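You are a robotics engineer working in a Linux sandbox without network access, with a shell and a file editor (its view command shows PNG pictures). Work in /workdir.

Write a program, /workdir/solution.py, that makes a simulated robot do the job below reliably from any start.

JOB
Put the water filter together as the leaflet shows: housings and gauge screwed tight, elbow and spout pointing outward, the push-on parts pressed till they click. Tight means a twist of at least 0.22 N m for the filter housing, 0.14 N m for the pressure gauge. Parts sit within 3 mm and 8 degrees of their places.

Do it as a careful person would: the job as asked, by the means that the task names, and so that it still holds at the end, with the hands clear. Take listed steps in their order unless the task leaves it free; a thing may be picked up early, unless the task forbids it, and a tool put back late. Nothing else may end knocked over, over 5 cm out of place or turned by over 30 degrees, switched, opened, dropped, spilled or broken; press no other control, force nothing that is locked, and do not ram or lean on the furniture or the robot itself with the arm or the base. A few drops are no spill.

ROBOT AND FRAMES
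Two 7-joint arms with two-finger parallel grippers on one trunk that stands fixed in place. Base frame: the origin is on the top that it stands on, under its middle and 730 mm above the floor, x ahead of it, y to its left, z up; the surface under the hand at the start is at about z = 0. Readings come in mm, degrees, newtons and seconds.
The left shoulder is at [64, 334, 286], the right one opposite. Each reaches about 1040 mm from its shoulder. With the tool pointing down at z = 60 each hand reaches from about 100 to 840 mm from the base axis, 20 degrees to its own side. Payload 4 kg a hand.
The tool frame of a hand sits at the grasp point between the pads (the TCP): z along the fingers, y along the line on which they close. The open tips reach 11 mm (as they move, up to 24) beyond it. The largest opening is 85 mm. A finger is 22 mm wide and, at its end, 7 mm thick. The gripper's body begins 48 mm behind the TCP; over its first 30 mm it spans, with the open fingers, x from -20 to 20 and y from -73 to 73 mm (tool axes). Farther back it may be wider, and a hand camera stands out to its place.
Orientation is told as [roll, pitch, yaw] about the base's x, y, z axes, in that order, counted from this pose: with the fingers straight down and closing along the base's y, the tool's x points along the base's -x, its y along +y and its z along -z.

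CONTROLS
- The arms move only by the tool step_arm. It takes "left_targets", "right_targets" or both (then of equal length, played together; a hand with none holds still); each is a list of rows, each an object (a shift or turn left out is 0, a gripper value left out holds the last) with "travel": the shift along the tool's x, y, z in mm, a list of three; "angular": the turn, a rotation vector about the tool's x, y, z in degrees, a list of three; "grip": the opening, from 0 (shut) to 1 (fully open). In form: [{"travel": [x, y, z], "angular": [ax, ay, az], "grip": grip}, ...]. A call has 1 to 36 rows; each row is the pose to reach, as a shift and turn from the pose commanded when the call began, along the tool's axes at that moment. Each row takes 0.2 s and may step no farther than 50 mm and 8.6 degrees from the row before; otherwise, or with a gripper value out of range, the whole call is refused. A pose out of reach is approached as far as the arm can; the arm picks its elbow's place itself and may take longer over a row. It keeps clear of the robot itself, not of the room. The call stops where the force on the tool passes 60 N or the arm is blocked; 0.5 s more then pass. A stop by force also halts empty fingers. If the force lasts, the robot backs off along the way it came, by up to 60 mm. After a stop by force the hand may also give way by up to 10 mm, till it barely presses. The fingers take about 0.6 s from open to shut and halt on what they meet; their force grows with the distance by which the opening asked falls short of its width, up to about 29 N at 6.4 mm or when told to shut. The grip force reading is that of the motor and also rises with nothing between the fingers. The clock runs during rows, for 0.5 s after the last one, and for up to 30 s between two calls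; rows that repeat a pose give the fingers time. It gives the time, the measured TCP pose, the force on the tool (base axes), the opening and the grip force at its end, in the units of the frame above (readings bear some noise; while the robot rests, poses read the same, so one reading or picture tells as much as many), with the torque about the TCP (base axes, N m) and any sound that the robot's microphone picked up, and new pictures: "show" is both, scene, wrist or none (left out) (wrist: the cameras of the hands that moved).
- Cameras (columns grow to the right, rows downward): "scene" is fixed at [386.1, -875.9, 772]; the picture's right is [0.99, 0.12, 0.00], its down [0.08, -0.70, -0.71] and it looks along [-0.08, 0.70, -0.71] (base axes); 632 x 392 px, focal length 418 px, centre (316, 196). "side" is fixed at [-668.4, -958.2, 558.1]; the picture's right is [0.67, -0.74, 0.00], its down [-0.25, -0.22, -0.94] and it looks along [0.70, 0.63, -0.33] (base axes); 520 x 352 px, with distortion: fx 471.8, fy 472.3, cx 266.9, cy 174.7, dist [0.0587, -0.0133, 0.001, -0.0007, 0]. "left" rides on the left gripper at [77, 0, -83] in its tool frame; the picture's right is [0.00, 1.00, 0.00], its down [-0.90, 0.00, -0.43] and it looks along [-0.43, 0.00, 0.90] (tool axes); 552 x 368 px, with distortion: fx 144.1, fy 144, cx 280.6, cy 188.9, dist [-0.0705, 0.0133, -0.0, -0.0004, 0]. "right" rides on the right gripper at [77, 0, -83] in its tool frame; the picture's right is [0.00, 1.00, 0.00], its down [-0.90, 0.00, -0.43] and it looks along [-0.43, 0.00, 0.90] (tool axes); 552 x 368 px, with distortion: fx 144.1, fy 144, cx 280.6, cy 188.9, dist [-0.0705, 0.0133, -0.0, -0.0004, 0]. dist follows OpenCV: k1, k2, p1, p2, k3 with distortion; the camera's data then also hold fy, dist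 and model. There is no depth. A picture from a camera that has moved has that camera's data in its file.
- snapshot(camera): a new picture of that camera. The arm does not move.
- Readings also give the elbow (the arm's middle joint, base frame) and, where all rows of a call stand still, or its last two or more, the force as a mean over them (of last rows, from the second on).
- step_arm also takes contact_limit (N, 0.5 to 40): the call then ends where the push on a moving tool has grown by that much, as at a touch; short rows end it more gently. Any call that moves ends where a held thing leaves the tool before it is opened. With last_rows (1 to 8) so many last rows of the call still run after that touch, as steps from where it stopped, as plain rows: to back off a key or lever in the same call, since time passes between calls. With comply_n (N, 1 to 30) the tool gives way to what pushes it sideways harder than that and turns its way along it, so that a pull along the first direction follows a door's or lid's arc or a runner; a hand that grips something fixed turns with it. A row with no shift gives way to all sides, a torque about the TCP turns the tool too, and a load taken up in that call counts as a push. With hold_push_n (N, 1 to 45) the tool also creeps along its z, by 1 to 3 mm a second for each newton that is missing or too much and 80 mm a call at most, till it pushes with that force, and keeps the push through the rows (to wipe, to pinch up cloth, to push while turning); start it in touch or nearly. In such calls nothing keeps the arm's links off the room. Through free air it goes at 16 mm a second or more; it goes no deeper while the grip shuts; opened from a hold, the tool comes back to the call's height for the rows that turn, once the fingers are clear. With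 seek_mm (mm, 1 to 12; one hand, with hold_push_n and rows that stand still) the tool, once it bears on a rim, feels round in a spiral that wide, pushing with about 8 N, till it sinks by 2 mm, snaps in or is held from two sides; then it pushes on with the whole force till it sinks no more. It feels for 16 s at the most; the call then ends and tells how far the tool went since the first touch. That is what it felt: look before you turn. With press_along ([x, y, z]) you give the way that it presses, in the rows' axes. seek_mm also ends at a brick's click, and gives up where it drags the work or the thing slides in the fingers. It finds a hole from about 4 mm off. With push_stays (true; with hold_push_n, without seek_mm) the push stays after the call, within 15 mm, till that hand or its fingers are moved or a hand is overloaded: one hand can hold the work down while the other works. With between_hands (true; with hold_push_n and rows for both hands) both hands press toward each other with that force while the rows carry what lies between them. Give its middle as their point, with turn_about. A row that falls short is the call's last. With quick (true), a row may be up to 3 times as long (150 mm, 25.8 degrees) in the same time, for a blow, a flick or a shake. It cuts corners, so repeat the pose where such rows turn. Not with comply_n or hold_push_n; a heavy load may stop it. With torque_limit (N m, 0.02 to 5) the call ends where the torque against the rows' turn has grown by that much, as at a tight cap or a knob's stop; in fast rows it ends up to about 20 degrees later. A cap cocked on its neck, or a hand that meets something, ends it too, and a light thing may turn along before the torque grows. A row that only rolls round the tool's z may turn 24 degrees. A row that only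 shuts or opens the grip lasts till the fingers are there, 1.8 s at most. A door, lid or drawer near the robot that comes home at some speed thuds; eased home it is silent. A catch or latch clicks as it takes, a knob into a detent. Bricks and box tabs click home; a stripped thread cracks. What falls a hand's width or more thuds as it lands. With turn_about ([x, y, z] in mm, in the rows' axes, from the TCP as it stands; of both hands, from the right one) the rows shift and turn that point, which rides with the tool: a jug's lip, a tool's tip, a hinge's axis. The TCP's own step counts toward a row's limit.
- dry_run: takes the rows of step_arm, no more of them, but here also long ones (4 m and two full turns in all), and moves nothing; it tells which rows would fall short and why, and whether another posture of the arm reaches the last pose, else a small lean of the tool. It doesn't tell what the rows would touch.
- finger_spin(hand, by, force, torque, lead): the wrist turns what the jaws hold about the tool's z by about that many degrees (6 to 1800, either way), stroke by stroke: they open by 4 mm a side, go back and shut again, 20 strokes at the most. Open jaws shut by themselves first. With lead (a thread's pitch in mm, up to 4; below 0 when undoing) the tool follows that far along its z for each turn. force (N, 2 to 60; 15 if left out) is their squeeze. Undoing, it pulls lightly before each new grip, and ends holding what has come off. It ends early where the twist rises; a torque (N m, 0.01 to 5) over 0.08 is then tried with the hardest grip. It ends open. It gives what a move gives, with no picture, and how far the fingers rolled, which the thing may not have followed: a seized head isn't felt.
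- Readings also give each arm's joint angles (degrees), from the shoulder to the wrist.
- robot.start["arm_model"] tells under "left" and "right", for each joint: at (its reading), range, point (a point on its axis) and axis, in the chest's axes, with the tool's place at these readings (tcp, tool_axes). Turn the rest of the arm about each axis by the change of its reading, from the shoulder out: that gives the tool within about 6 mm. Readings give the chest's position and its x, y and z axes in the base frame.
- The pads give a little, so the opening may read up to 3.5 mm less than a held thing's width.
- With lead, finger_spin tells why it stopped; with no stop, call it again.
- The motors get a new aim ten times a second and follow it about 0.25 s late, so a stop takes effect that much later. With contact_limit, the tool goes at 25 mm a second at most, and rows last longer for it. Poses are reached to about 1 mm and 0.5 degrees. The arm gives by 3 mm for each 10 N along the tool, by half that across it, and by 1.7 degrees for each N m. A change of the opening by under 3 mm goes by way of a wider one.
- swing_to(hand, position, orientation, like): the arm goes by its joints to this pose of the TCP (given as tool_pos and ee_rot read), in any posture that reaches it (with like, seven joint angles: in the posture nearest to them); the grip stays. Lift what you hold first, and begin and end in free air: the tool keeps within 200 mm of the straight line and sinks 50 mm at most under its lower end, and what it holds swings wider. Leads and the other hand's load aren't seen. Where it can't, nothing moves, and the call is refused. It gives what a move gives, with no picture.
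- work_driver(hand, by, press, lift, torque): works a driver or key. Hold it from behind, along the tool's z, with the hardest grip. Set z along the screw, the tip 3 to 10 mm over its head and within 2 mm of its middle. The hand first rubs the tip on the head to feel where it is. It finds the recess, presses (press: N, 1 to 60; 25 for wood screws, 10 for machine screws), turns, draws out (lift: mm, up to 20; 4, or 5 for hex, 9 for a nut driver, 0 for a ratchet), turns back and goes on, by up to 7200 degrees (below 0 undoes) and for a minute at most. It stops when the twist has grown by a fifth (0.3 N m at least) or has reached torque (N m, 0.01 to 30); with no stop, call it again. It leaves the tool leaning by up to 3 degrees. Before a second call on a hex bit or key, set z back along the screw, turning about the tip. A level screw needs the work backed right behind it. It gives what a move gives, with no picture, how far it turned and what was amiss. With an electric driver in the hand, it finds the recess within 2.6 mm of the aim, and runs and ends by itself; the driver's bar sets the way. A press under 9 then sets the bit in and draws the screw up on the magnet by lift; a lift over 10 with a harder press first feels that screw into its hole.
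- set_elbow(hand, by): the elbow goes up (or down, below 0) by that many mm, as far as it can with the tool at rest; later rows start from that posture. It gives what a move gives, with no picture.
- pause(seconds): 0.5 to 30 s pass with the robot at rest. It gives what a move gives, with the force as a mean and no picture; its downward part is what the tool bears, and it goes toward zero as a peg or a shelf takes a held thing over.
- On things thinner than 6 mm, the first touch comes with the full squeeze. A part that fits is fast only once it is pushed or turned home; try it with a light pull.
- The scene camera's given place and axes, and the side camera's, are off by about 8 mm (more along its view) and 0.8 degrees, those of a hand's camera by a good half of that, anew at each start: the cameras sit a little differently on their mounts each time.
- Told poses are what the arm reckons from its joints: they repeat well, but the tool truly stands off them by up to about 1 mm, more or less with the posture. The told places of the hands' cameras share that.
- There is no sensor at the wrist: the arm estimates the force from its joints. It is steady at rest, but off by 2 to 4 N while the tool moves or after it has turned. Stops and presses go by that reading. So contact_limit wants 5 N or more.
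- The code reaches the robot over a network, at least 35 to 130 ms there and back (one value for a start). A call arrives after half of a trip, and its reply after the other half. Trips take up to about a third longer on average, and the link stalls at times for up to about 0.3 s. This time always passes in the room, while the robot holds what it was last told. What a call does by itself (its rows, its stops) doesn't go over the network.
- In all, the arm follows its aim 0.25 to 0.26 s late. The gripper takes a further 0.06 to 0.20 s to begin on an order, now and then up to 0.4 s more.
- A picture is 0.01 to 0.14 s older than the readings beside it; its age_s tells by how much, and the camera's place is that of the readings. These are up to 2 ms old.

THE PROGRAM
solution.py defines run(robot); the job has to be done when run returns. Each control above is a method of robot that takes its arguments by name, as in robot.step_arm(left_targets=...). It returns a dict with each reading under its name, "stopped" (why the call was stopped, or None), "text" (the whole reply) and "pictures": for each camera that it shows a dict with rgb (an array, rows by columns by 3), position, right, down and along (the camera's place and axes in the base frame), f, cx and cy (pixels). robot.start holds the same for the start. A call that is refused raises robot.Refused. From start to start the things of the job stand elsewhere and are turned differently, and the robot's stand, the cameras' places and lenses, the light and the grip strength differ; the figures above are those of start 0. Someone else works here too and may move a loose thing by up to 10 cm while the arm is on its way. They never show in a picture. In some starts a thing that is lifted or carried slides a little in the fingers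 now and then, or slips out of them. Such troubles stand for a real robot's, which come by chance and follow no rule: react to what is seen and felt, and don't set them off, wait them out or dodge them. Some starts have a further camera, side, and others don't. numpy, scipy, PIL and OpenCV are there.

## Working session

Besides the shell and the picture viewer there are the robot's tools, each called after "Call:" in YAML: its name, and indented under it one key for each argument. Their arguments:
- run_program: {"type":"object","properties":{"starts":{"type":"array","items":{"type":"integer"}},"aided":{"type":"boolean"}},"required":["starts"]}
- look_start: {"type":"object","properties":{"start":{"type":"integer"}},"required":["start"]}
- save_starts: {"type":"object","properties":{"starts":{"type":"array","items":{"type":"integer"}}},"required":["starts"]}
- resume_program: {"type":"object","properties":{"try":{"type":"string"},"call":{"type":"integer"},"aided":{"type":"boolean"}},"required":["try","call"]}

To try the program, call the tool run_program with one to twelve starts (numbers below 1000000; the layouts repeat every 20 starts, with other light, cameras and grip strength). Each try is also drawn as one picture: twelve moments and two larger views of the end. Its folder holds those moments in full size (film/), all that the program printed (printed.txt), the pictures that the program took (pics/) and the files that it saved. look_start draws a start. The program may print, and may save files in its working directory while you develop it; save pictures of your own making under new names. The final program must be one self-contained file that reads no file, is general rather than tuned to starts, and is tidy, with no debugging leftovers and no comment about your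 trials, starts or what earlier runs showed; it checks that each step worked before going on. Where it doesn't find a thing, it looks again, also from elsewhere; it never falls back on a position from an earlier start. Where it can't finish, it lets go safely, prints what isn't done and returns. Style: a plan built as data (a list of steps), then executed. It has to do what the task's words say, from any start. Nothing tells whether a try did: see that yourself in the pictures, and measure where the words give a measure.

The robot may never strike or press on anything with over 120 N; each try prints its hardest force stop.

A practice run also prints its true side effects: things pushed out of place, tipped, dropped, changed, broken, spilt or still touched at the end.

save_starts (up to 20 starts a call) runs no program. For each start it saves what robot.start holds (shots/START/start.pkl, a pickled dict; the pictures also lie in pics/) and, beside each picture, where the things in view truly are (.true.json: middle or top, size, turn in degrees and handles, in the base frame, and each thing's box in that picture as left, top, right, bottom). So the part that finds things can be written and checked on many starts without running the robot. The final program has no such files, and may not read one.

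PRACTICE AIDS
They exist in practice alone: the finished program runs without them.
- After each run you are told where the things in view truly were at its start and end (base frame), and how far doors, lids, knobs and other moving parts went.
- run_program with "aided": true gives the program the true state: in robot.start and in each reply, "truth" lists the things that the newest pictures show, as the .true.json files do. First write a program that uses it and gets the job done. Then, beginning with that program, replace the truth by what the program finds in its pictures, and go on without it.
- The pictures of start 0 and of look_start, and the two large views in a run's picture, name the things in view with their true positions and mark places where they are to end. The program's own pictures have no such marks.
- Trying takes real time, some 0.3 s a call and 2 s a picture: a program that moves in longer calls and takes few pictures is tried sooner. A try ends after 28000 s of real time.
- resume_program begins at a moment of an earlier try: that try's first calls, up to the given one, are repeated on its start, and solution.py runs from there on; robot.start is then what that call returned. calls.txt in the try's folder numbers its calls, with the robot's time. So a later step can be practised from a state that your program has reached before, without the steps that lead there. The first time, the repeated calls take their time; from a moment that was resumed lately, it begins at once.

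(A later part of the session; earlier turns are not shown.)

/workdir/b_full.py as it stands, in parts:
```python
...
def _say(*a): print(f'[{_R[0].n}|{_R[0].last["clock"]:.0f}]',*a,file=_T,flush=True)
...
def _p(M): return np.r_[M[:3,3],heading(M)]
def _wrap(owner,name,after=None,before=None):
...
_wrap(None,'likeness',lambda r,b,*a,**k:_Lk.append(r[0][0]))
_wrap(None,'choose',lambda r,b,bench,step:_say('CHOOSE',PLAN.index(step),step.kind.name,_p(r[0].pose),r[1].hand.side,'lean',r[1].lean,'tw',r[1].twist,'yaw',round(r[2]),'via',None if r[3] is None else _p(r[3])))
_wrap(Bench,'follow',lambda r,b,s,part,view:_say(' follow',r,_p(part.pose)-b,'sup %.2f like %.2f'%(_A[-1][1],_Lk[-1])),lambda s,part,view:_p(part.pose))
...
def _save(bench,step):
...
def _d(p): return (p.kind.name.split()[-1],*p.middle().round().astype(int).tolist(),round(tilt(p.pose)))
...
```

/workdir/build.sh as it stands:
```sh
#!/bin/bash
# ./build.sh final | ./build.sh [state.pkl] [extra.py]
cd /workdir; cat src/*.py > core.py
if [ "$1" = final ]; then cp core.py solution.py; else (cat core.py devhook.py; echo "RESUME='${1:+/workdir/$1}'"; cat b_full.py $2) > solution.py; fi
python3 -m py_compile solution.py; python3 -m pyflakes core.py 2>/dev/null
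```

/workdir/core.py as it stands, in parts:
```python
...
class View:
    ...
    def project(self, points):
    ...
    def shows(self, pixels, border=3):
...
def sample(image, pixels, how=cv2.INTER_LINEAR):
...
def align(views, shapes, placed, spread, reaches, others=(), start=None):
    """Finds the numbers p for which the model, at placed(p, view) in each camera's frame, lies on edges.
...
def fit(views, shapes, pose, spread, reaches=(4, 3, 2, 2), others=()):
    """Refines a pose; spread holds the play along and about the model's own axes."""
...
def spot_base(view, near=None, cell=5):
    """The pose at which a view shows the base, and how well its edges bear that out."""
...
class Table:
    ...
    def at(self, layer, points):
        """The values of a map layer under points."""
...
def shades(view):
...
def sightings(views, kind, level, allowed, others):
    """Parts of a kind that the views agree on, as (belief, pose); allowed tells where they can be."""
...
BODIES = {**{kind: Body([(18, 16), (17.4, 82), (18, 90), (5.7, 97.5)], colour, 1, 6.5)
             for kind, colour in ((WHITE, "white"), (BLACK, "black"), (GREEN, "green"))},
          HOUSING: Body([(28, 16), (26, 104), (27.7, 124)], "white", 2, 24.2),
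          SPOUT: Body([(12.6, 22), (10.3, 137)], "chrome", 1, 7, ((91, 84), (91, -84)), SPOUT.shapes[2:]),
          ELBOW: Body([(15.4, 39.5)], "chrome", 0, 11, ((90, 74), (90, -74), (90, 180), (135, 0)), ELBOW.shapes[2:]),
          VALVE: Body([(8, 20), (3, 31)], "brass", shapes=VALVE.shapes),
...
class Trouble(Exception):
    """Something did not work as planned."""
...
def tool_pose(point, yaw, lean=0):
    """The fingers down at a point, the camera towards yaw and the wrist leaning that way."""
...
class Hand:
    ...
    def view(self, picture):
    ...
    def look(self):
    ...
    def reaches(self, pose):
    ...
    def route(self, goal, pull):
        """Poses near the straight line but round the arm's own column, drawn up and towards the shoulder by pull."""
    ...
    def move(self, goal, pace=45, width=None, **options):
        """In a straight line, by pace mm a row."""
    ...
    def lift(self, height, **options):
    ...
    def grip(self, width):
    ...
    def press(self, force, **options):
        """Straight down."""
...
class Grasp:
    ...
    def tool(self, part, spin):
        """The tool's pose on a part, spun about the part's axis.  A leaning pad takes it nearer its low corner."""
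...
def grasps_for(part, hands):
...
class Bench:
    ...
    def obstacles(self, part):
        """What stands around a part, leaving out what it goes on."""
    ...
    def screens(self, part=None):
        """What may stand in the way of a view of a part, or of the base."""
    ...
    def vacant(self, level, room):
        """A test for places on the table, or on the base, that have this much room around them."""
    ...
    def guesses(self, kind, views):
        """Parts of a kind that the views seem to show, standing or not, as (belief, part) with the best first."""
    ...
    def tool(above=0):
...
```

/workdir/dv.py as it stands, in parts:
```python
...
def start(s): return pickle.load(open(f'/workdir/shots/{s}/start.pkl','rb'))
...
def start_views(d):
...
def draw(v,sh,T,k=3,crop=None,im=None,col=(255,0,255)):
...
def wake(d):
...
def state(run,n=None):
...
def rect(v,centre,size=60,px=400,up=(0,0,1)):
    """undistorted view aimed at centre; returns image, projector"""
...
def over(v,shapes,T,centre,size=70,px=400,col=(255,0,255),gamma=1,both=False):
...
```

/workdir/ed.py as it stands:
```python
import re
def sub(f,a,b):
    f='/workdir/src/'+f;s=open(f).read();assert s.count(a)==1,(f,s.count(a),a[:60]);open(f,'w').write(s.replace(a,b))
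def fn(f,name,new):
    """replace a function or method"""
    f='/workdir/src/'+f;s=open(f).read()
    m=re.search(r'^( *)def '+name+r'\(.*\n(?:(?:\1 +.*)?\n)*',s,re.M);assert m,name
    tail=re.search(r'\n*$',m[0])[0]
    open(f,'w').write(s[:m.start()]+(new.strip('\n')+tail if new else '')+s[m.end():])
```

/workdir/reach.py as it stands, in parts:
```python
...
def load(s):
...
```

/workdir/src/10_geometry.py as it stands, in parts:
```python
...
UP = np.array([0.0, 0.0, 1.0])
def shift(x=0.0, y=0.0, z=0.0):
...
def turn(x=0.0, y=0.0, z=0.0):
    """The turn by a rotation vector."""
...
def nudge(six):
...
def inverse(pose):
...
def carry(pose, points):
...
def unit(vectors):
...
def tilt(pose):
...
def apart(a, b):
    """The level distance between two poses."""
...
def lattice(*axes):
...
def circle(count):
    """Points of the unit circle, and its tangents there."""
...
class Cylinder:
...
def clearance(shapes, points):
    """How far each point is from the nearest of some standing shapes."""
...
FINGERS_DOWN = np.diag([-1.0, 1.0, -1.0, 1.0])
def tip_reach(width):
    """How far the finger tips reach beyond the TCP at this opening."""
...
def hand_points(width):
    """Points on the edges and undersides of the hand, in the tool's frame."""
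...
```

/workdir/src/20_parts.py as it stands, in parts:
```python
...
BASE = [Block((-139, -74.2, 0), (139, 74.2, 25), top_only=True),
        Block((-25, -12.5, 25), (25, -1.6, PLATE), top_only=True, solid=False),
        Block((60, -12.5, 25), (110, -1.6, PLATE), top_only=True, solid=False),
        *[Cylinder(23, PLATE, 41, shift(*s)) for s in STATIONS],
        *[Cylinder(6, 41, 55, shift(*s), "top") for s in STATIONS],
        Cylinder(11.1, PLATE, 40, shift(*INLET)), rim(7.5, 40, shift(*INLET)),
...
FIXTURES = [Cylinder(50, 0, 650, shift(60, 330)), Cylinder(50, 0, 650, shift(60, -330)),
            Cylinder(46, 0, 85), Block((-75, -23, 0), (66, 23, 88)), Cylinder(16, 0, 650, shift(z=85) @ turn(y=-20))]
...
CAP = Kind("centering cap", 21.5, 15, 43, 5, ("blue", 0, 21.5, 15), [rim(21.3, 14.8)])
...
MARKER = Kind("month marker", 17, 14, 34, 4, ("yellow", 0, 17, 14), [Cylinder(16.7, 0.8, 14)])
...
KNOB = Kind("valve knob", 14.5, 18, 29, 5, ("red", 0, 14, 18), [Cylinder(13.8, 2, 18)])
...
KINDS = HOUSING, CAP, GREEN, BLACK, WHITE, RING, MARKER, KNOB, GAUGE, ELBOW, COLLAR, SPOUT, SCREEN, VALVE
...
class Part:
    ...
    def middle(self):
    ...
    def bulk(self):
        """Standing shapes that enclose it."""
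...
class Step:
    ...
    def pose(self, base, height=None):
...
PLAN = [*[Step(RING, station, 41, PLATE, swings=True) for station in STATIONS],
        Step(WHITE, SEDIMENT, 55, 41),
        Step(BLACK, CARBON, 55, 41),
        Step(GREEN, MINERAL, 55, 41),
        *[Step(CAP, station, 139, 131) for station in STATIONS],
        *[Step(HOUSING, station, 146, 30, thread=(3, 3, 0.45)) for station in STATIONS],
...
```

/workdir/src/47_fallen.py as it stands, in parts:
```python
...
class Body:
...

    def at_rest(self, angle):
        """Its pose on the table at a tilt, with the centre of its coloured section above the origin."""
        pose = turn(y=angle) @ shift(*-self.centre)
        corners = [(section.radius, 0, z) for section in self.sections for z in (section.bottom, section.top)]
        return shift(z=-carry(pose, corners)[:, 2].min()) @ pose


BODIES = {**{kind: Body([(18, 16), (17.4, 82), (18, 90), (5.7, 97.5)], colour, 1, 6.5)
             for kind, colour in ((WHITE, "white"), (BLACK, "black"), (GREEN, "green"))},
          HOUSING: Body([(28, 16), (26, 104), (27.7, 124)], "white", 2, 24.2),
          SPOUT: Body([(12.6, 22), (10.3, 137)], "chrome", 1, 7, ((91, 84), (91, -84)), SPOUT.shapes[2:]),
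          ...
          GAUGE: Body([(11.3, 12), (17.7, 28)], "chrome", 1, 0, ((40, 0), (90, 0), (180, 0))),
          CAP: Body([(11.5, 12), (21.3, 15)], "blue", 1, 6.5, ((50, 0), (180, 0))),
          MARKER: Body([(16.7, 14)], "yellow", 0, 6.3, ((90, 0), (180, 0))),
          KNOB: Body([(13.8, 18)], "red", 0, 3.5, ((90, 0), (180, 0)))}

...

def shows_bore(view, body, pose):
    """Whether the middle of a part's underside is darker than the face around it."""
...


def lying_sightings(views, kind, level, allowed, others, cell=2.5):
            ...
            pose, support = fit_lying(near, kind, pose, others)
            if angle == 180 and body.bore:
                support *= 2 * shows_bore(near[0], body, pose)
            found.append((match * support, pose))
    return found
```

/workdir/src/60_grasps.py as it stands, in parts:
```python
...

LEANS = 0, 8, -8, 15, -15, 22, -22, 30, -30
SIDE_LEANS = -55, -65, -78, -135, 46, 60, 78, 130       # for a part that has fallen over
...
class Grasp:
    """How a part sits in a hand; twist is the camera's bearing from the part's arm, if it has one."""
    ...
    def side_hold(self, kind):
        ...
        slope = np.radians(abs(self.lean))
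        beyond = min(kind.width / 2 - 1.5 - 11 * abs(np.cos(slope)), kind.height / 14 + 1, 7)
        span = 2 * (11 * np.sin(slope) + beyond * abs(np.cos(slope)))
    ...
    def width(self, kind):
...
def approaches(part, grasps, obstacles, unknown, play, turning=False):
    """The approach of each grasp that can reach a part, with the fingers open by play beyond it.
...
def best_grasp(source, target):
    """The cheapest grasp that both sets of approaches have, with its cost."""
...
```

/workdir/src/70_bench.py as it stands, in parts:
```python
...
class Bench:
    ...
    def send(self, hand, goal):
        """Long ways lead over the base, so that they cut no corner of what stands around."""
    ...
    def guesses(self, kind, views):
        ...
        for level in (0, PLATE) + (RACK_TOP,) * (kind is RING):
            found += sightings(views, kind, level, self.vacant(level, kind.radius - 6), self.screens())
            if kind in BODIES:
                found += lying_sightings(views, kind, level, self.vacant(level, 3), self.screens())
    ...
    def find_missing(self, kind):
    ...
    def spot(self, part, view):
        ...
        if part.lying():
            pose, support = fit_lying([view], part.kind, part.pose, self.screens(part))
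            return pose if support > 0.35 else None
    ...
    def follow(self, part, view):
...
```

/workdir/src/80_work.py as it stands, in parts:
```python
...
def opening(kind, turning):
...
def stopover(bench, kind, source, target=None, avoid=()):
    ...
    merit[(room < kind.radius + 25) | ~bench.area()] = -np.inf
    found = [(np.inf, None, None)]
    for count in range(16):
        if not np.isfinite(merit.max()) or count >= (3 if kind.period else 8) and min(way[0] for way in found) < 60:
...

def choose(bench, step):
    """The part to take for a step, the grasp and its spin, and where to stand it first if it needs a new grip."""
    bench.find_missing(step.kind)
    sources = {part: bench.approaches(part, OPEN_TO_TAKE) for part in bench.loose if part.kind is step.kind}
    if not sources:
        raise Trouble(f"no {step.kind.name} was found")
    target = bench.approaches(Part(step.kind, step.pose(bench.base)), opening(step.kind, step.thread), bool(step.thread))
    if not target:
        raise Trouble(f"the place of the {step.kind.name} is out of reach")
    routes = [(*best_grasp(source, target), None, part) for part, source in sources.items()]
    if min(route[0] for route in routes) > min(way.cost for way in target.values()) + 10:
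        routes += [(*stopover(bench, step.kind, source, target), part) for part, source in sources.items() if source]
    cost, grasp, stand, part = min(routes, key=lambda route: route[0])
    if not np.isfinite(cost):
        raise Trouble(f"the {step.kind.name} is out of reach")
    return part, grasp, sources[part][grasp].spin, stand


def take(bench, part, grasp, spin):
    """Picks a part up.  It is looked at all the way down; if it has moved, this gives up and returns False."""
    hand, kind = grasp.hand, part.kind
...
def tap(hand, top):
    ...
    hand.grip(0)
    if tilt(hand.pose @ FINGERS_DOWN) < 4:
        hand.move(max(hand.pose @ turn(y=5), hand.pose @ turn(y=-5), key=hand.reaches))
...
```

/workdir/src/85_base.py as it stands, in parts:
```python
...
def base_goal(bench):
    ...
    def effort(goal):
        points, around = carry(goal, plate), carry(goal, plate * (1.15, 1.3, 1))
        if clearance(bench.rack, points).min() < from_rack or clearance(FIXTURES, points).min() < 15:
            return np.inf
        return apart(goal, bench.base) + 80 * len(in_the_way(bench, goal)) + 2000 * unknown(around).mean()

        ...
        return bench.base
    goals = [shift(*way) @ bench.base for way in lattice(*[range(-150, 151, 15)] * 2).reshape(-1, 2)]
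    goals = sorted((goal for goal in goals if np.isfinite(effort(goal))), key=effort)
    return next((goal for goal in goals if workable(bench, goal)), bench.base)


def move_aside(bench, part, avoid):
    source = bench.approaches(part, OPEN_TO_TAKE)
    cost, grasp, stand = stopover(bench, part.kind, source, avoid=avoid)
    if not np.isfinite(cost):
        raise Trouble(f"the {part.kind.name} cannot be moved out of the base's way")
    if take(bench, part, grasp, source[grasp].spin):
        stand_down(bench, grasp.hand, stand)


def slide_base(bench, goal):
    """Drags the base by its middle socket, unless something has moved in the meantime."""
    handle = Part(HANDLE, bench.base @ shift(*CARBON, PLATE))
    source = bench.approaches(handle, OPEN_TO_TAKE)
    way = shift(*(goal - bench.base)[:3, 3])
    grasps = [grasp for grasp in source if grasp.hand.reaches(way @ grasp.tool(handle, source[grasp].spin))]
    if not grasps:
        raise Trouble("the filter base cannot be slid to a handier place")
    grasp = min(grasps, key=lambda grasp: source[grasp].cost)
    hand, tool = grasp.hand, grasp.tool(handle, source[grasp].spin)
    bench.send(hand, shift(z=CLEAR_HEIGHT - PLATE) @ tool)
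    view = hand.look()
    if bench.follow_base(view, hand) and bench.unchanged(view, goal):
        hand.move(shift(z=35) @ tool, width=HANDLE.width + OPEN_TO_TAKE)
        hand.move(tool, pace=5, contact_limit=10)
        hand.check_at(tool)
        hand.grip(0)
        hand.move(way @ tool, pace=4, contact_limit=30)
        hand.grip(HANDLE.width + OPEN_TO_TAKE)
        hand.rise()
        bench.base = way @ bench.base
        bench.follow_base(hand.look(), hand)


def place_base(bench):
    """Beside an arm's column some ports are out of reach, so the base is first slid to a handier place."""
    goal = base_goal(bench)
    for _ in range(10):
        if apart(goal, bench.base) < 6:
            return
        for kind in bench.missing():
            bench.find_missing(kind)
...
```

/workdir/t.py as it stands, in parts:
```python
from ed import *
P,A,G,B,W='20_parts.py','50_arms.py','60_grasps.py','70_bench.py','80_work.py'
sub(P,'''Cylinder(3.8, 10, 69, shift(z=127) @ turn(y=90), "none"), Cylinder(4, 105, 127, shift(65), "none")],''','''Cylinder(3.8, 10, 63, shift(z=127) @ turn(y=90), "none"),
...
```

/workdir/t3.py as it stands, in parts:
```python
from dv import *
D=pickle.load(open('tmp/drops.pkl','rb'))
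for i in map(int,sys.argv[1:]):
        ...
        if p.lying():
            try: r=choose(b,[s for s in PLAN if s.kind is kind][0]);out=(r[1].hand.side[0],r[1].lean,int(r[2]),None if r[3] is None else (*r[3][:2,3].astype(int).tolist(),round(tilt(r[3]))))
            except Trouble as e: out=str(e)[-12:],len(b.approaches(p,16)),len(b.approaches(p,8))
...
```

```bash
cd /workdir && cat > e.py <<'E'
from ed import *
sub('60_grasps.py','LEANS = 0, 8,','LEANS = 0, 4, -4, 8,')
sub('85_base.py','''        points, around = carry(goal, plate), carry(goal, plate * (1.15, 1.3, 1))
        if clearance(bench.rack, points).min() < from_rack or clearance(FIXTURES, points).min() < 15:
            return np.inf
''','''        passed = np.vstack([carry(block.place, plate) for block in track(bench, goal)])
        if clearance(bench.rack, passed).min() < from_rack or clearance(FIXTURES, passed).min() < 15:
            return np.inf
        around = carry(goal, plate * (1.15, 1.3, 1))
''')
sub('80_work.py','FINGERS_DOWN) < 4:','FINGERS_DOWN) < 3:')
E
python3 e.py; ./build.sh; cat > t5.py <<'E'
from reach import *
for s in map(int,sys.argv[1:]):
    b=load(s);t=time.time();g=base_goal(b);o=[]
    v=start_views(start(s))['scene'];pose,_=spot_base(v,b.base)
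    im=draw(v,BASE,pose@inverse(b.base)@g,1)
    if apart(g,b.base)>1:
      for p in in_the_way(b,g):
        c,gr,st=stopover(b,p.kind,b.approaches(p,16),avoid=track(b,g));o.append((p.kind.name,round(c,1),None if st is None else st[:2,3].tolist()))
        if st is not None: p.pose=st;draw(v,p.kind.shapes,pose@inverse(b.base)@st,1,im=im,col=(0,255,255))
    cv2.imwrite(f'tmp/g{s}.png',im[...,::-1])
    print(s,(g-b.base)[:2,3],o,'%.0fs'%(time.time()-t),flush=True)
E
(python3 t5.py 6 12 15 9 > tmp/r0.txt 2>&1 & python3 t5.py 17 18 19 > tmp/r1.txt 2>&1; wait); cat tmp/r0.txt tmp/r1.txt | tr -d "'" | sed 's/np.float64//g'| sort -n; python3 -c "
import cv2,numpy as np
R=lambda s:cv2.imread(f'tmp/g{s}.png')
cv2.imwrite('tmp/a.png',np.vstack([np.hstack([R(12),R(15)]),np.hstack([R(17),R(18)])]))"
```

```text
6 [ 15. -45.] [(spout collar, (3.8), [430.0, 70.0]), (valve, (2.0), [150.0, 10.0])] 65s
9 [ 15. -15.] [] 26s
12 [120.   0.] [(white cartridge, (2.0), [130.0, 760.0]), (inlet elbow, (2.0), [120.0, 670.0])] 65s
15 [90.  0.] [(filter housing, (2.0), [460.0, 260.0]), (green cartridge, (2.0), [360.0, 390.0]), (valve, (4.4), [480.0, 610.0])] 64s
17 [ 45. -75.] [(filter housing, (2.0), [410.0, 530.0]), (valve knob, (2.0), [400.0, -40.0])] 104s
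18 [150. -45.] [(filter housing, (2.0), [430.0, 110.0]), (white cartridge, (2.0), [530.0, 320.0]), (inlet elbow, (2.1), [200.0, 830.0])] 134s
19 [  0. -15.] [] 26s
```

View /workdir/tmp/a.png

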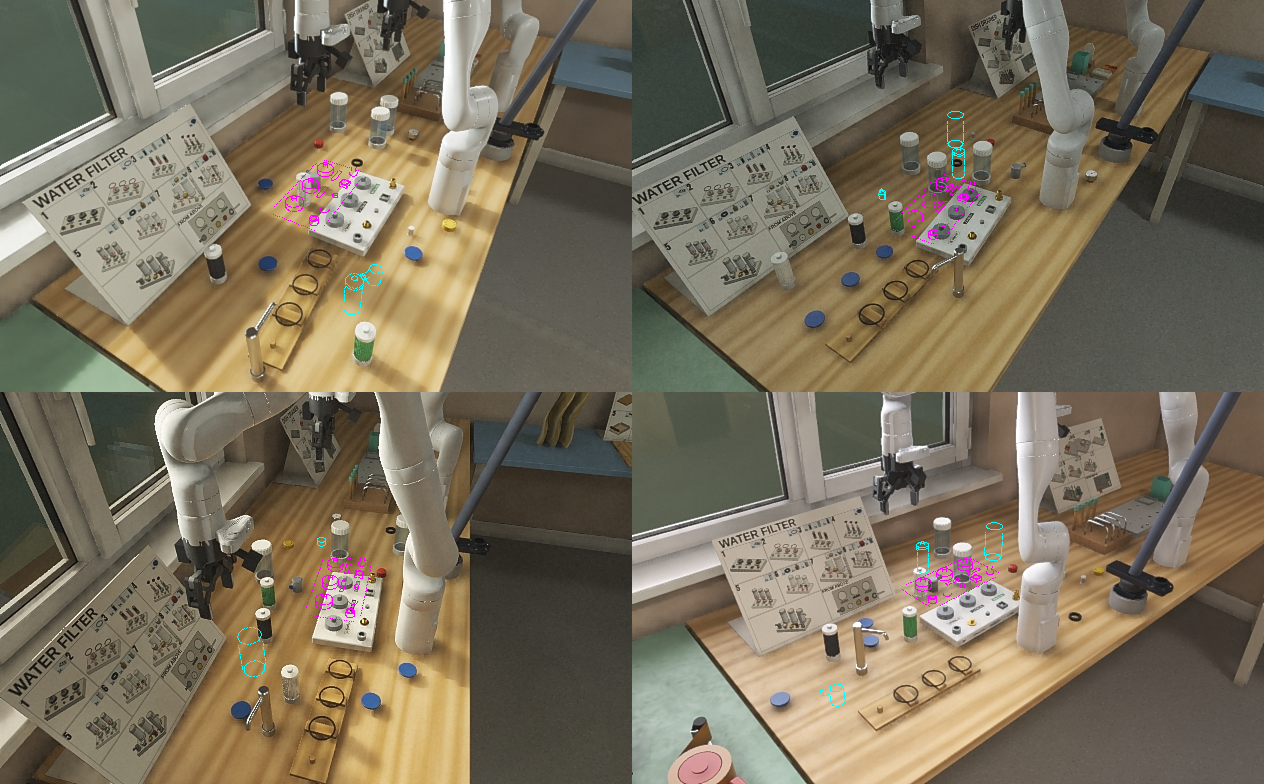

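```bash
cd /workdir && cat > e.py <<'E'
from ed import *
sub('85_base.py','range(-150, 151, 15)','range(-180, 181, 15)')
sub('85_base.py','''    goals = sorted((goal for goal in goals if np.isfinite(effort(goal))), key=effort)
    return next((goal for goal in goals if workable(bench, goal)), bench.base)''','''    ranked = sorted(zip(map(effort, goals), goals), key=lambda option: option[0])
    return next((goal for cost, goal in ranked if np.isfinite(cost) and workable(bench, goal)), bench.base)''')
E
python3 e.py; ./build.sh; cat > t7.py <<'E'
from dv import *
D=pickle.load(open('tmp/drops.pkl','rb'));ims=[]
for i in map(int,sys.argv[2:]):
    d=D[i];wake(d);b=state(d['run'],d['n']);b.rack=b.rack[:3];kind=KINDS[d['k']];V=d['views']
    p=b.guesses(kind,V)[0][1];b.loose=[q for q in b.loose if q.kind is not kind]+[p]
    ob=b.obstacles(p);why=Counter();best=-99
    for g in grasps_for(p,b.sighted):
        for spin in -np.arange(0,360,kind.period or 10):
            T=g.tool(p,spin);h=g.hand
            if tilt(T@FINGERS_DOWN)>53: continue
            P=carry(T,hand_points(kind.width+16));r=''
            if not(h.reaches(T) and h.reaches(shift(z=178-p.pose[2,3])@T)): r+='R'
            if clearance(ob,P).min()<2: r+='C'
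            if P[:,2].min()<.5: r+='T'
            why[r]+=1
    print(i,kind.name,d['truth'],p.middle().round(),round(tilt(p.pose)),dict(why))
    v=min(V,key=lambda v:np.linalg.norm(v.pose[:3,3]-p.middle())+999*(not v.shows(v.project(p.middle()[None]))[0]))
    im=over(v,BODIES[kind].shapes,p.pose,p.middle(),200,300);cv2.putText(im,str(i),(5,20),0,.7,(255,0,0),2);ims.append(im)
cv2.imwrite(sys.argv[1],np.hstack(ims)[...,::-1])
E
(python3 t7.py tmp/a0.png 0 11 15 22 25 > tmp/r0.txt 2>&1 & python3 t7.py tmp/a1.png 27 34 37 39 38 > tmp/r1.txt 2>&1; wait); cat tmp/r0.txt tmp/r1.txt | tr -d "'"; python3 -c "
import cv2,numpy as np
cv2.imwrite('tmp/a.png',np.vstack([cv2.imread(f'tmp/a{i}.png') for i in (0,1)]))"
```

```text
0 white cartridge ([384.0, 93.0, 18.0], 90) [384.  94.  17.] 89 {C: 39, CT: 77, RCT: 15, RC: 9}
11 inlet screen ([521.0, 63.0, 7.0], 90) [521.  63.   6.] 94 {CT: 59, T: 49, C: 5, RT: 15, RCT: 7, RC: 1}
15 black cartridge ([242.0, 290.0, 18.0], 90) [243. 291.  17.] 88 {RC: 25, RCT: 30, CT: 58, C: 23}
22 green cartridge ([369.0, 14.0, 18.0], 90) [368.  16.  14.] 91 {C: 24, CT: 107, RCT: 9}
25 valve knob None [165.  55.  10.] 178 {C: 97, RC: 47}
27 inlet elbow ([271.0, 431.0, 13.0], 90) [271. 423.  16.] 90 {RC: 10, C: 6}
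34 inlet screen ([333.0, -160.0, 7.0], 90) [ 334. -160.    4.] 90 {RT: 47, T: 83, CT: 4, RCT: 6}
37 inlet elbow ([179.0, -36.0, 13.0], 90) [185. -29.  13.] 90 {C: 13, RC: 3}
39 green cartridge ([298.0, 53.0, 18.0], 90) [299.  53.  18.] 89 {C: 47, RCT: 18, CT: 74, RC: 1}
38 centering cap ([436.0, 548.0, 8.0], 0) [ 304. -231.    8.] 0 {: 586, R: 194, RC: 12}
```

View /workdir/tmp/a.png

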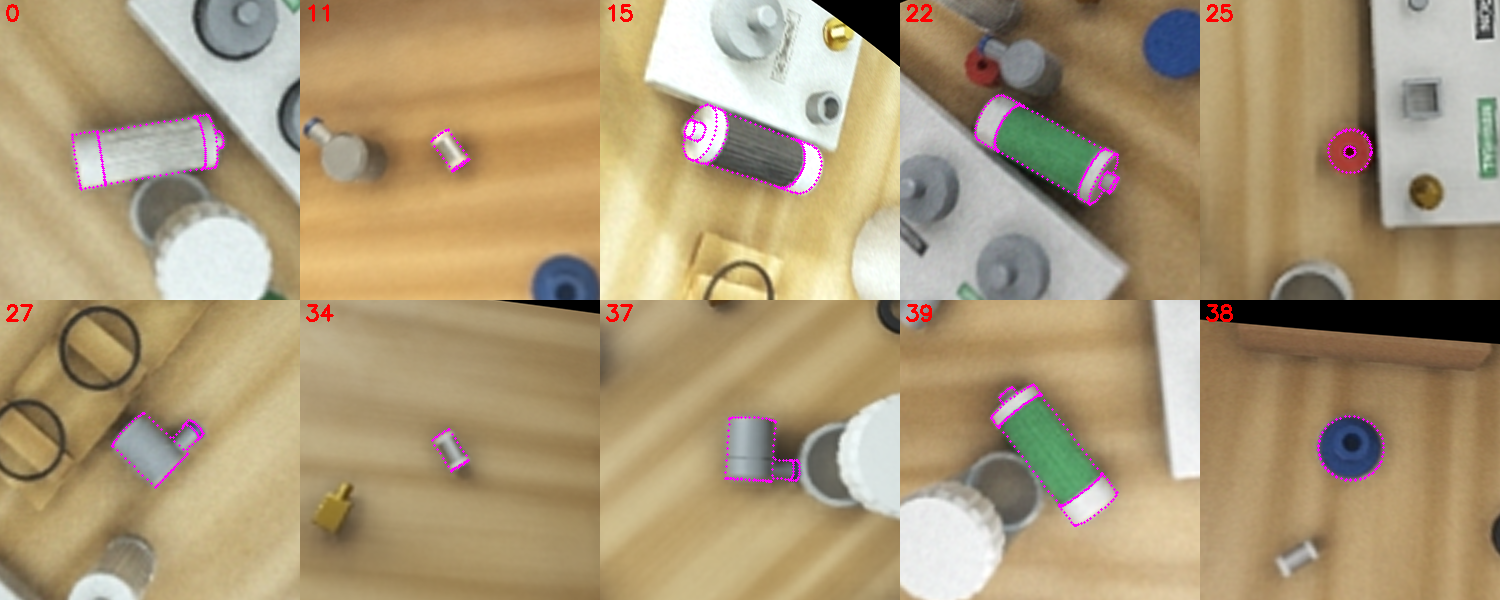

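```bash
cd /workdir && cat > t8.py <<'E'
from dv import *
def dark(view,kind,pose):
    pts=lattice(*[np.linspace(-1,1,13)]*2,[0]).reshape(-1,3);pts=pts[np.linalg.norm(pts,axis=1)<=1]*0.62*kind.radius
    px=view.project(pts+Part(kind,pose).middle()+kind.height/2*UP)
    if not view.shows(px).all(): return np.nan
    v=sample(shades(view)[...,0],px);return np.percentile(v,60)-np.percentile(v,6)
D=pickle.load(open('tmp/drops.pkl','rb'));ims=[]
for i,d in enumerate(D):
    kind=KINDS[d['k']]
    if kind not in (CAP,KNOB,MARKER): continue
    wake(d);b=state(d['run'],d['n']);V=d['views']
    F=sorted(sightings(V,kind,0,b.vacant(0,kind.radius-6),b.screens()),key=lambda f:-f[0])[:1]
    for f,p in F+[(9,q.pose) for q in b.loose if q.kind is kind][:1]:
        W=sorted(V,key=lambda v:np.linalg.norm(v.pose[:3,3]-p[:3,3]))
        r=np.array([dark(v,kind,p) for v in W])
        if np.isnan(r).all(): continue
        im=rect(W[np.flatnonzero(~np.isnan(r))[0]],p[:3,3]+8*UP,70,170)[0];cv2.putText(im,f'{i} {f:.2f}',(2,14),0,.5,(0,0,0),1);cv2.putText(im,' '.join('%.2f'%x for x in r),(2,164),0,.5,(0,0,0),1);ims.append(im)
    for v in V: v.image=None;v.memory={}
ims+=[ims[0]*0]*(-len(ims)%8)
cv2.imwrite('tmp/a.png',np.vstack([np.hstack(ims[i:i+8]) for i in range(0,len(ims),8)])[...,::-1])
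E
python3 t8.py
```

```text
(no output)
```

View /workdir/tmp/a.png

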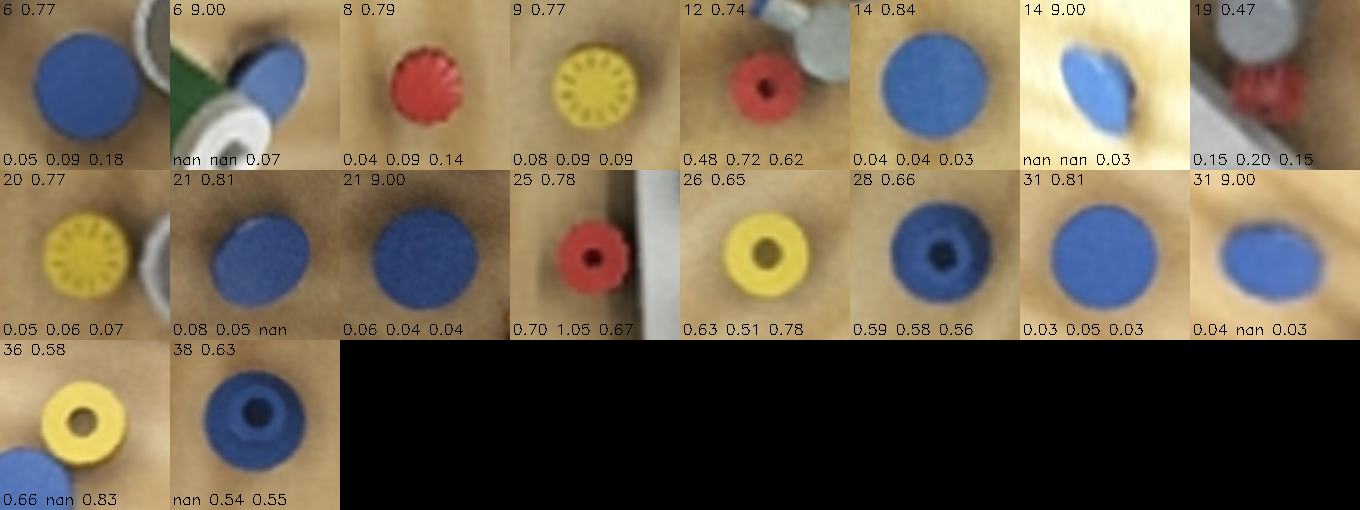

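```bash
cd /workdir && cat > e.py <<'E'
from ed import *
sub('47_fallen.py','6.5, ((50, 0), (180, 0))),','6.5, ((50, 0),)),')
sub('47_fallen.py','"yellow", 0, 6.3, ((90, 0), (180, 0))),','"yellow", 0, 6.3),')
sub('47_fallen.py','"red", 0, 3.5, ((90, 0), (180, 0)))}','"red", 0, 3.5)}')
fn('47_fallen.py','at_rest','''
    def at_rest(self, angle):
        """Its pose on the table at a tilt, with the centre of its coloured section above the origin."""
        pose = turn(y=angle) @ shift(*-self.centre)
        return shift(z=-self.lowest(pose)) @ pose

    def lowest(self, pose):
        return pose[2, 3] + min(z * pose[2, 2] - section.radius * np.hypot(*pose[2, :2])
                                for section in self.sections for z in (section.bottom, section.top))
''')
fn('47_fallen.py','fit_lying','''
def fit_lying(views, kind, pose, others, reaches=(4, 3, 2, 2), loose=0):
    """Refines the pose of a part that lies; loose is the play in its height, slope and roll."""
    frame = shift(*Part(kind, pose).middle()) @ turn(z=np.degrees(np.arctan2(pose[1, 2], pose[0, 2])))

    def moved(p):
        return frame @ nudge(p[:6]) @ inverse(frame) @ pose @ turn(z=p[6])

    p, support = align(views, BODIES[kind].shapes, lambda p, view: inverse(view.pose) @ moved(p),
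                       (4, 4, loose, 0, loose, 8, loose * bool(kind.arm)), reaches, others)
    return moved(p), support
''')
fn('47_fallen.py','shows_bore','''
def upside_down(views, kind, pose):
    """Whether a flat part that seems to stand has its dark bore on top."""
    if kind not in (CAP, MARKER, KNOB):
        return False
    disc = np.vstack([circle(6 * k)[0] * k / 10 * kind.radius for k in range(1, 7)])
    depths = []
    for view in views:
        pixels = view.project(carry(pose, disc + kind.height * UP))
        if view.shows(pixels).all():
            depths.append(np.subtract(*np.percentile(sample(shades(view)[..., 0], pixels), (60, 6))))
    return np.median(depths or 0) > 0.33
''')
sub('47_fallen.py','''            if angle == 180 and body.bore:
                support *= 2 * shows_bore(near[0], body, pose)
''','''            propped, better = fit_lying(near, kind, pose, others, (6, 5, 4, 3, 2, 2), 6 * (len(near) > 1))
            if better > support + 0.12 and body.lowest(propped) > -2:
                pose, support = propped, better - 0.12
''')
sub('70_bench.py','''            found += sightings(views, kind, level, self.vacant(level, kind.radius - 6), self.screens())
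''','''            for belief, pose in sightings(views, kind, level, self.vacant(level, kind.radius - 6), self.screens()):
                if upside_down(views, kind, pose):
                    pose, _ = fit_lying(views, kind, pose @ shift(z=kind.height) @ turn(y=180), self.screens())
                found.append((belief, pose))
''')
sub('60_grasps.py','beyond = min(kind.width / 2 - 1.5 -','beyond = min(kind.width / 2 - 1.2 -')
fn('80_work.py','choose','''
def choose(bench, step):
    """The part to take for a step, the grasp and its spin, and where to stand it first if it needs a new grip.

    The grasp is None if the hands cannot get at any such part.
    """
    bench.find_missing(step.kind)
    sources = {part: bench.approaches(part, OPEN_TO_TAKE) for part in bench.loose if part.kind is step.kind}
    if not sources:
        raise Trouble(f"no {step.kind.name} was found")
    turning = bool(step.thread)
    target = bench.approaches(Part(step.kind, step.pose(bench.base)), opening(step.kind, turning), turning)
    if not target:
        raise Trouble(f"the place of the {step.kind.name} is out of reach")
    routes = [(*best_grasp(source, target), None, part) for part, source in sources.items()]
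    if min(route[0] for route in routes) > min(way.cost for way in target.values()) + 10:
        routes += [(*stopover(bench, step.kind, source, target), part) for part, source in sources.items() if source]
    _, grasp, stand, part = min(routes, key=lambda route: route[0])
    return part, grasp, grasp and sources[part][grasp].spin, stand
''')
fn('85_base.py','move_aside','')
fn('80_work.py','fetch','''
def move_aside(bench, part, avoid):
    """Stands a part elsewhere, away from some shapes; returns False if there is no way to."""
    source = bench.approaches(part, OPEN_TO_TAKE)
    _, grasp, stand = stopover(bench, part.kind, source, avoid=avoid)
    if grasp and take(bench, part, grasp, source[grasp].spin):
        stand_down(bench, grasp.hand, stand)
    return bool(grasp)


def roll_clear(bench, part):
    """Rolls a round part that lies a little way towards more room, under the shut fingers; False if it cannot."""
    kind, obstacles, options = part.kind, bench.obstacles(part), []
    if kind.period or abs(tilt(part.pose) - 90) > 20:
        return False
    core = np.array([shape.place[:3, 3] for shape in part.bulk()]) - kind.radius * UP
    crown = part.middle() + Grasp(None, SIDE_LEANS[0], 0).width(kind) / 2 * UP
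    for hand, sense in product(bench.sighted, (1, -1)):
        way = sense * unit(np.cross(UP, part.pose[:3, 2]))
        gain = clearance(obstacles, core + 12 * way).min() - clearance(obstacles, core).min()
        for yaw in np.degrees(np.arctan2(way[1], way[0])) + np.array([0, 180, 25, -25, 155, -155]):
            tool = tool_pose(crown - 8 * way + tip_reach(0) * UP, yaw)
            room = min(clearance(obstacles, carry(tool, hand_points(0)) + k * way).min() for k in (0, 28))
            if gain > 3 and room > 1 and all(hand.reaches(shift(*k) @ tool) for k in (0 * UP, 28 * way, 170 * UP)):
                options.append((gain + min(room, 10) + 20 * abs(tool[:3, 0] @ way), hand, tool, way))
    if not options:
        return False
    _, hand, tool, way = max(options, key=lambda option: option[0])
    on_part = inverse(part.pose) @ tool
    bench.send(hand, shift(z=170) @ tool)
    hand.move(shift(z=40) @ tool, width=40)
    if bench.follow(part, hand.look()):
        hand.move(shift(z=5) @ part.pose @ on_part, pace=10, width=0)
        hand.lift(-12, pace=1.5, contact_limit=6)
        hand.press(6)
        hand.move(shift(*28 * way) @ hand.pose, pace=2)
        hand.lift(8, pace=2)
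        part.pose = shift(*14 * way) @ part.pose
        hand.lift(35, width=40)
        bench.follow(part, hand.look())
    return True


def set_free(bench, part):
    """Makes room round a part that the hands cannot get at."""
    def gap(other):
        return clearance(part.bulk(), other.middle()[None] * (1, 1, 0))[0] - other.kind.radius

    neighbours = sorted((other for other in bench.loose if other is not part), key=gap)
    around = [Cylinder(part.kind.height / 2 + 50, 0, 1, shift(*part.middle()[:2]))]
    if not (any(move_aside(bench, other, around) for other in neighbours if gap(other) < 20)
            or roll_clear(bench, part)
            or any(move_aside(bench, other, around) for other in neighbours if gap(other) < 30 + other.kind.height)):
        raise Trouble(f"the {part.kind.name} is out of reach")


def fetch(bench, step):
    """Takes a part for a step, with a new grip on the way if need be; returns the hand that has it."""
    for _ in range(10):
        part, grasp, spin, stand = choose(bench, step)
        if not grasp:
            set_free(bench, part)
        elif take(bench, part, grasp, spin):
            if stand is None:
                return grasp.hand
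            stand_down(bench, grasp.hand, stand)
    raise Trouble(f"the {step.kind.name} could not be picked up")
''')
sub('80_work.py','''    found = [(np.inf, None, None)]
    for count in range(16):''','''    found = [(np.inf, None, None)]
    for count in range(16 * bool(source)):''')
s=open('b_full.py').read()
s=s.replace("_p(r[0].pose),r[1].hand.side,'lean',r[1].lean,'tw',r[1].twist,'yaw',round(r[2]),'via'","_d(r[0])[1:],r[1] and (r[1].hand.side,'lean',r[1].lean,'tw',round(r[1].twist),'yaw',round(r[2])),'via'")
s+='''
_wrap(None,'base_goal',lambda r,b,bench:_say('GOAL',(r-bench.base)[:2,3]))
_wrap(None,'move_aside',lambda r,b,*a:_say('ASIDE',b,r),lambda bench,part,*a:_d(part))
_wrap(None,'roll_clear',lambda r,b,bench,part:_say('ROLL',b,r,_d(part)),lambda bench,part:_d(part))
_wrap(None,'place_base',None,lambda bench:_save(bench,PLAN[0]))
'''
open('b_full.py','w').write(s)
E
python3 e.py; ./build.sh; sed -i 's/out=(r\[1\].hand/out=r[1] and (r[1].hand/' t3.py; (python3 t3.py 0 3 11 13 17 19 22 25 > tmp/r0.txt 2>&1 & python3 t3.py 12 26 28 34 36 38 > tmp/r1.txt 2>&1; wait); cat tmp/r0.txt tmp/r1.txt | tr -d "'"
```

```text
0 cartridge 90 [(0.46, 384, 93, 18, 90), (0.45, 384, 93, 18, 90)] None 13s
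3 elbow 135 [(0.31, 409, 78, 15, 90), (0.31, 409, 78, 15, 90)] (r, 46, 0, (440, -50, 0)) 24s
11 screen 90 [(0.45, 521, 63, 7, 90), (0.29, 401, -97, 7, 90)] (l, 46, -180, (460, 260, 0)) 31s
13 elbow 90 [(0.30, 154, 30, 20, 0), (0.23, 162, 36, 15, 90)]  14s
17 gauge None [(0.44, 325, 403, 14, 0), (0.38, 322, 394, 18, 90)]  5s
19 knob None [(0.47, 358, 15, 9, 0), (0.43, 352, 16, 14, 90)]  1s
22 cartridge 90 [(0.56, 368, 14, 18, 90), (0.07, 354, 10, 49, 0)] None 7s
25 knob None [(0.78, 165, 55, 9, 180), (0.49, 170, 57, 14, 90)] None 6s
12 knob None [(0.74, 515, 148, 9, 180), (0.40, 517, 147, 14, 90)] (l, -135, -40, (227, -211, 85)) 13s
26 marker None [(0.65, 468, -54, 7, 180), (0.28, 466, -50, 17, 90)] (r, -135, -70, (50, 223, 85)) 16s
28 cap 180 [(0.66, 267, -227, 8, 180), (0.42, 268, -226, 14, 50)] (r, -135, -30, (50, 216, 85)) 12s
34 screen 90 [(0.55, 334, -160, 7, 90), (0.28, 487, 31, 12, 0)] (l, -65, 0, (370, 150, 0)) 36s
36 marker None [(0.58, 473, 533, 7, 180), (0.26, 471, 531, 17, 90)] (l, -135, -100, (306, -183, 85)) 7s
38 cap 0 [(0.63, 304, -235, 8, 180), (0.36, 303, -233, 14, 50)] (r, -135, -20, (479, -27, 85)) 13s
```

```bash
cd /workdir && cat > t7.py <<'E'
from dv import *
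D=pickle.load(open('tmp/drops.pkl','rb'));rows=[]
for i in map(int,sys.argv[1:]):
    d=D[i];wake(d);b=state(d['run'],d['n']);b.rack=b.rack[:3];kind=KINDS[d['k']];V=d['views'];ims=[]
    for f,p in b.guesses(kind,V)[:2]:
      W=sorted(V,key=lambda v:np.linalg.norm(v.pose[:3,3]-p.middle())+999*(not v.shows(v.project(p.middle()[None]))[0]))
      sh=BODIES[kind].shapes
      for v in W[:2]:
        im=over(v,sh,p.pose,p.middle(),90,200);cv2.putText(im,'%d %.2f s%.2f'%(i,f,fit([v],sh,p.pose,(.3,.3,0,0,0,0),(2,))[1]),(5,20),0,.6,(255,0,0),2);ims.append(im)
    rows.append(np.hstack(ims))
cv2.imwrite('tmp/a.png',np.vstack([np.hstack(rows[i:i+2]) for i in (0,2)])[...,::-1])
E
python3 t7.py 3 13 17 19
```

```text
(no output)
```

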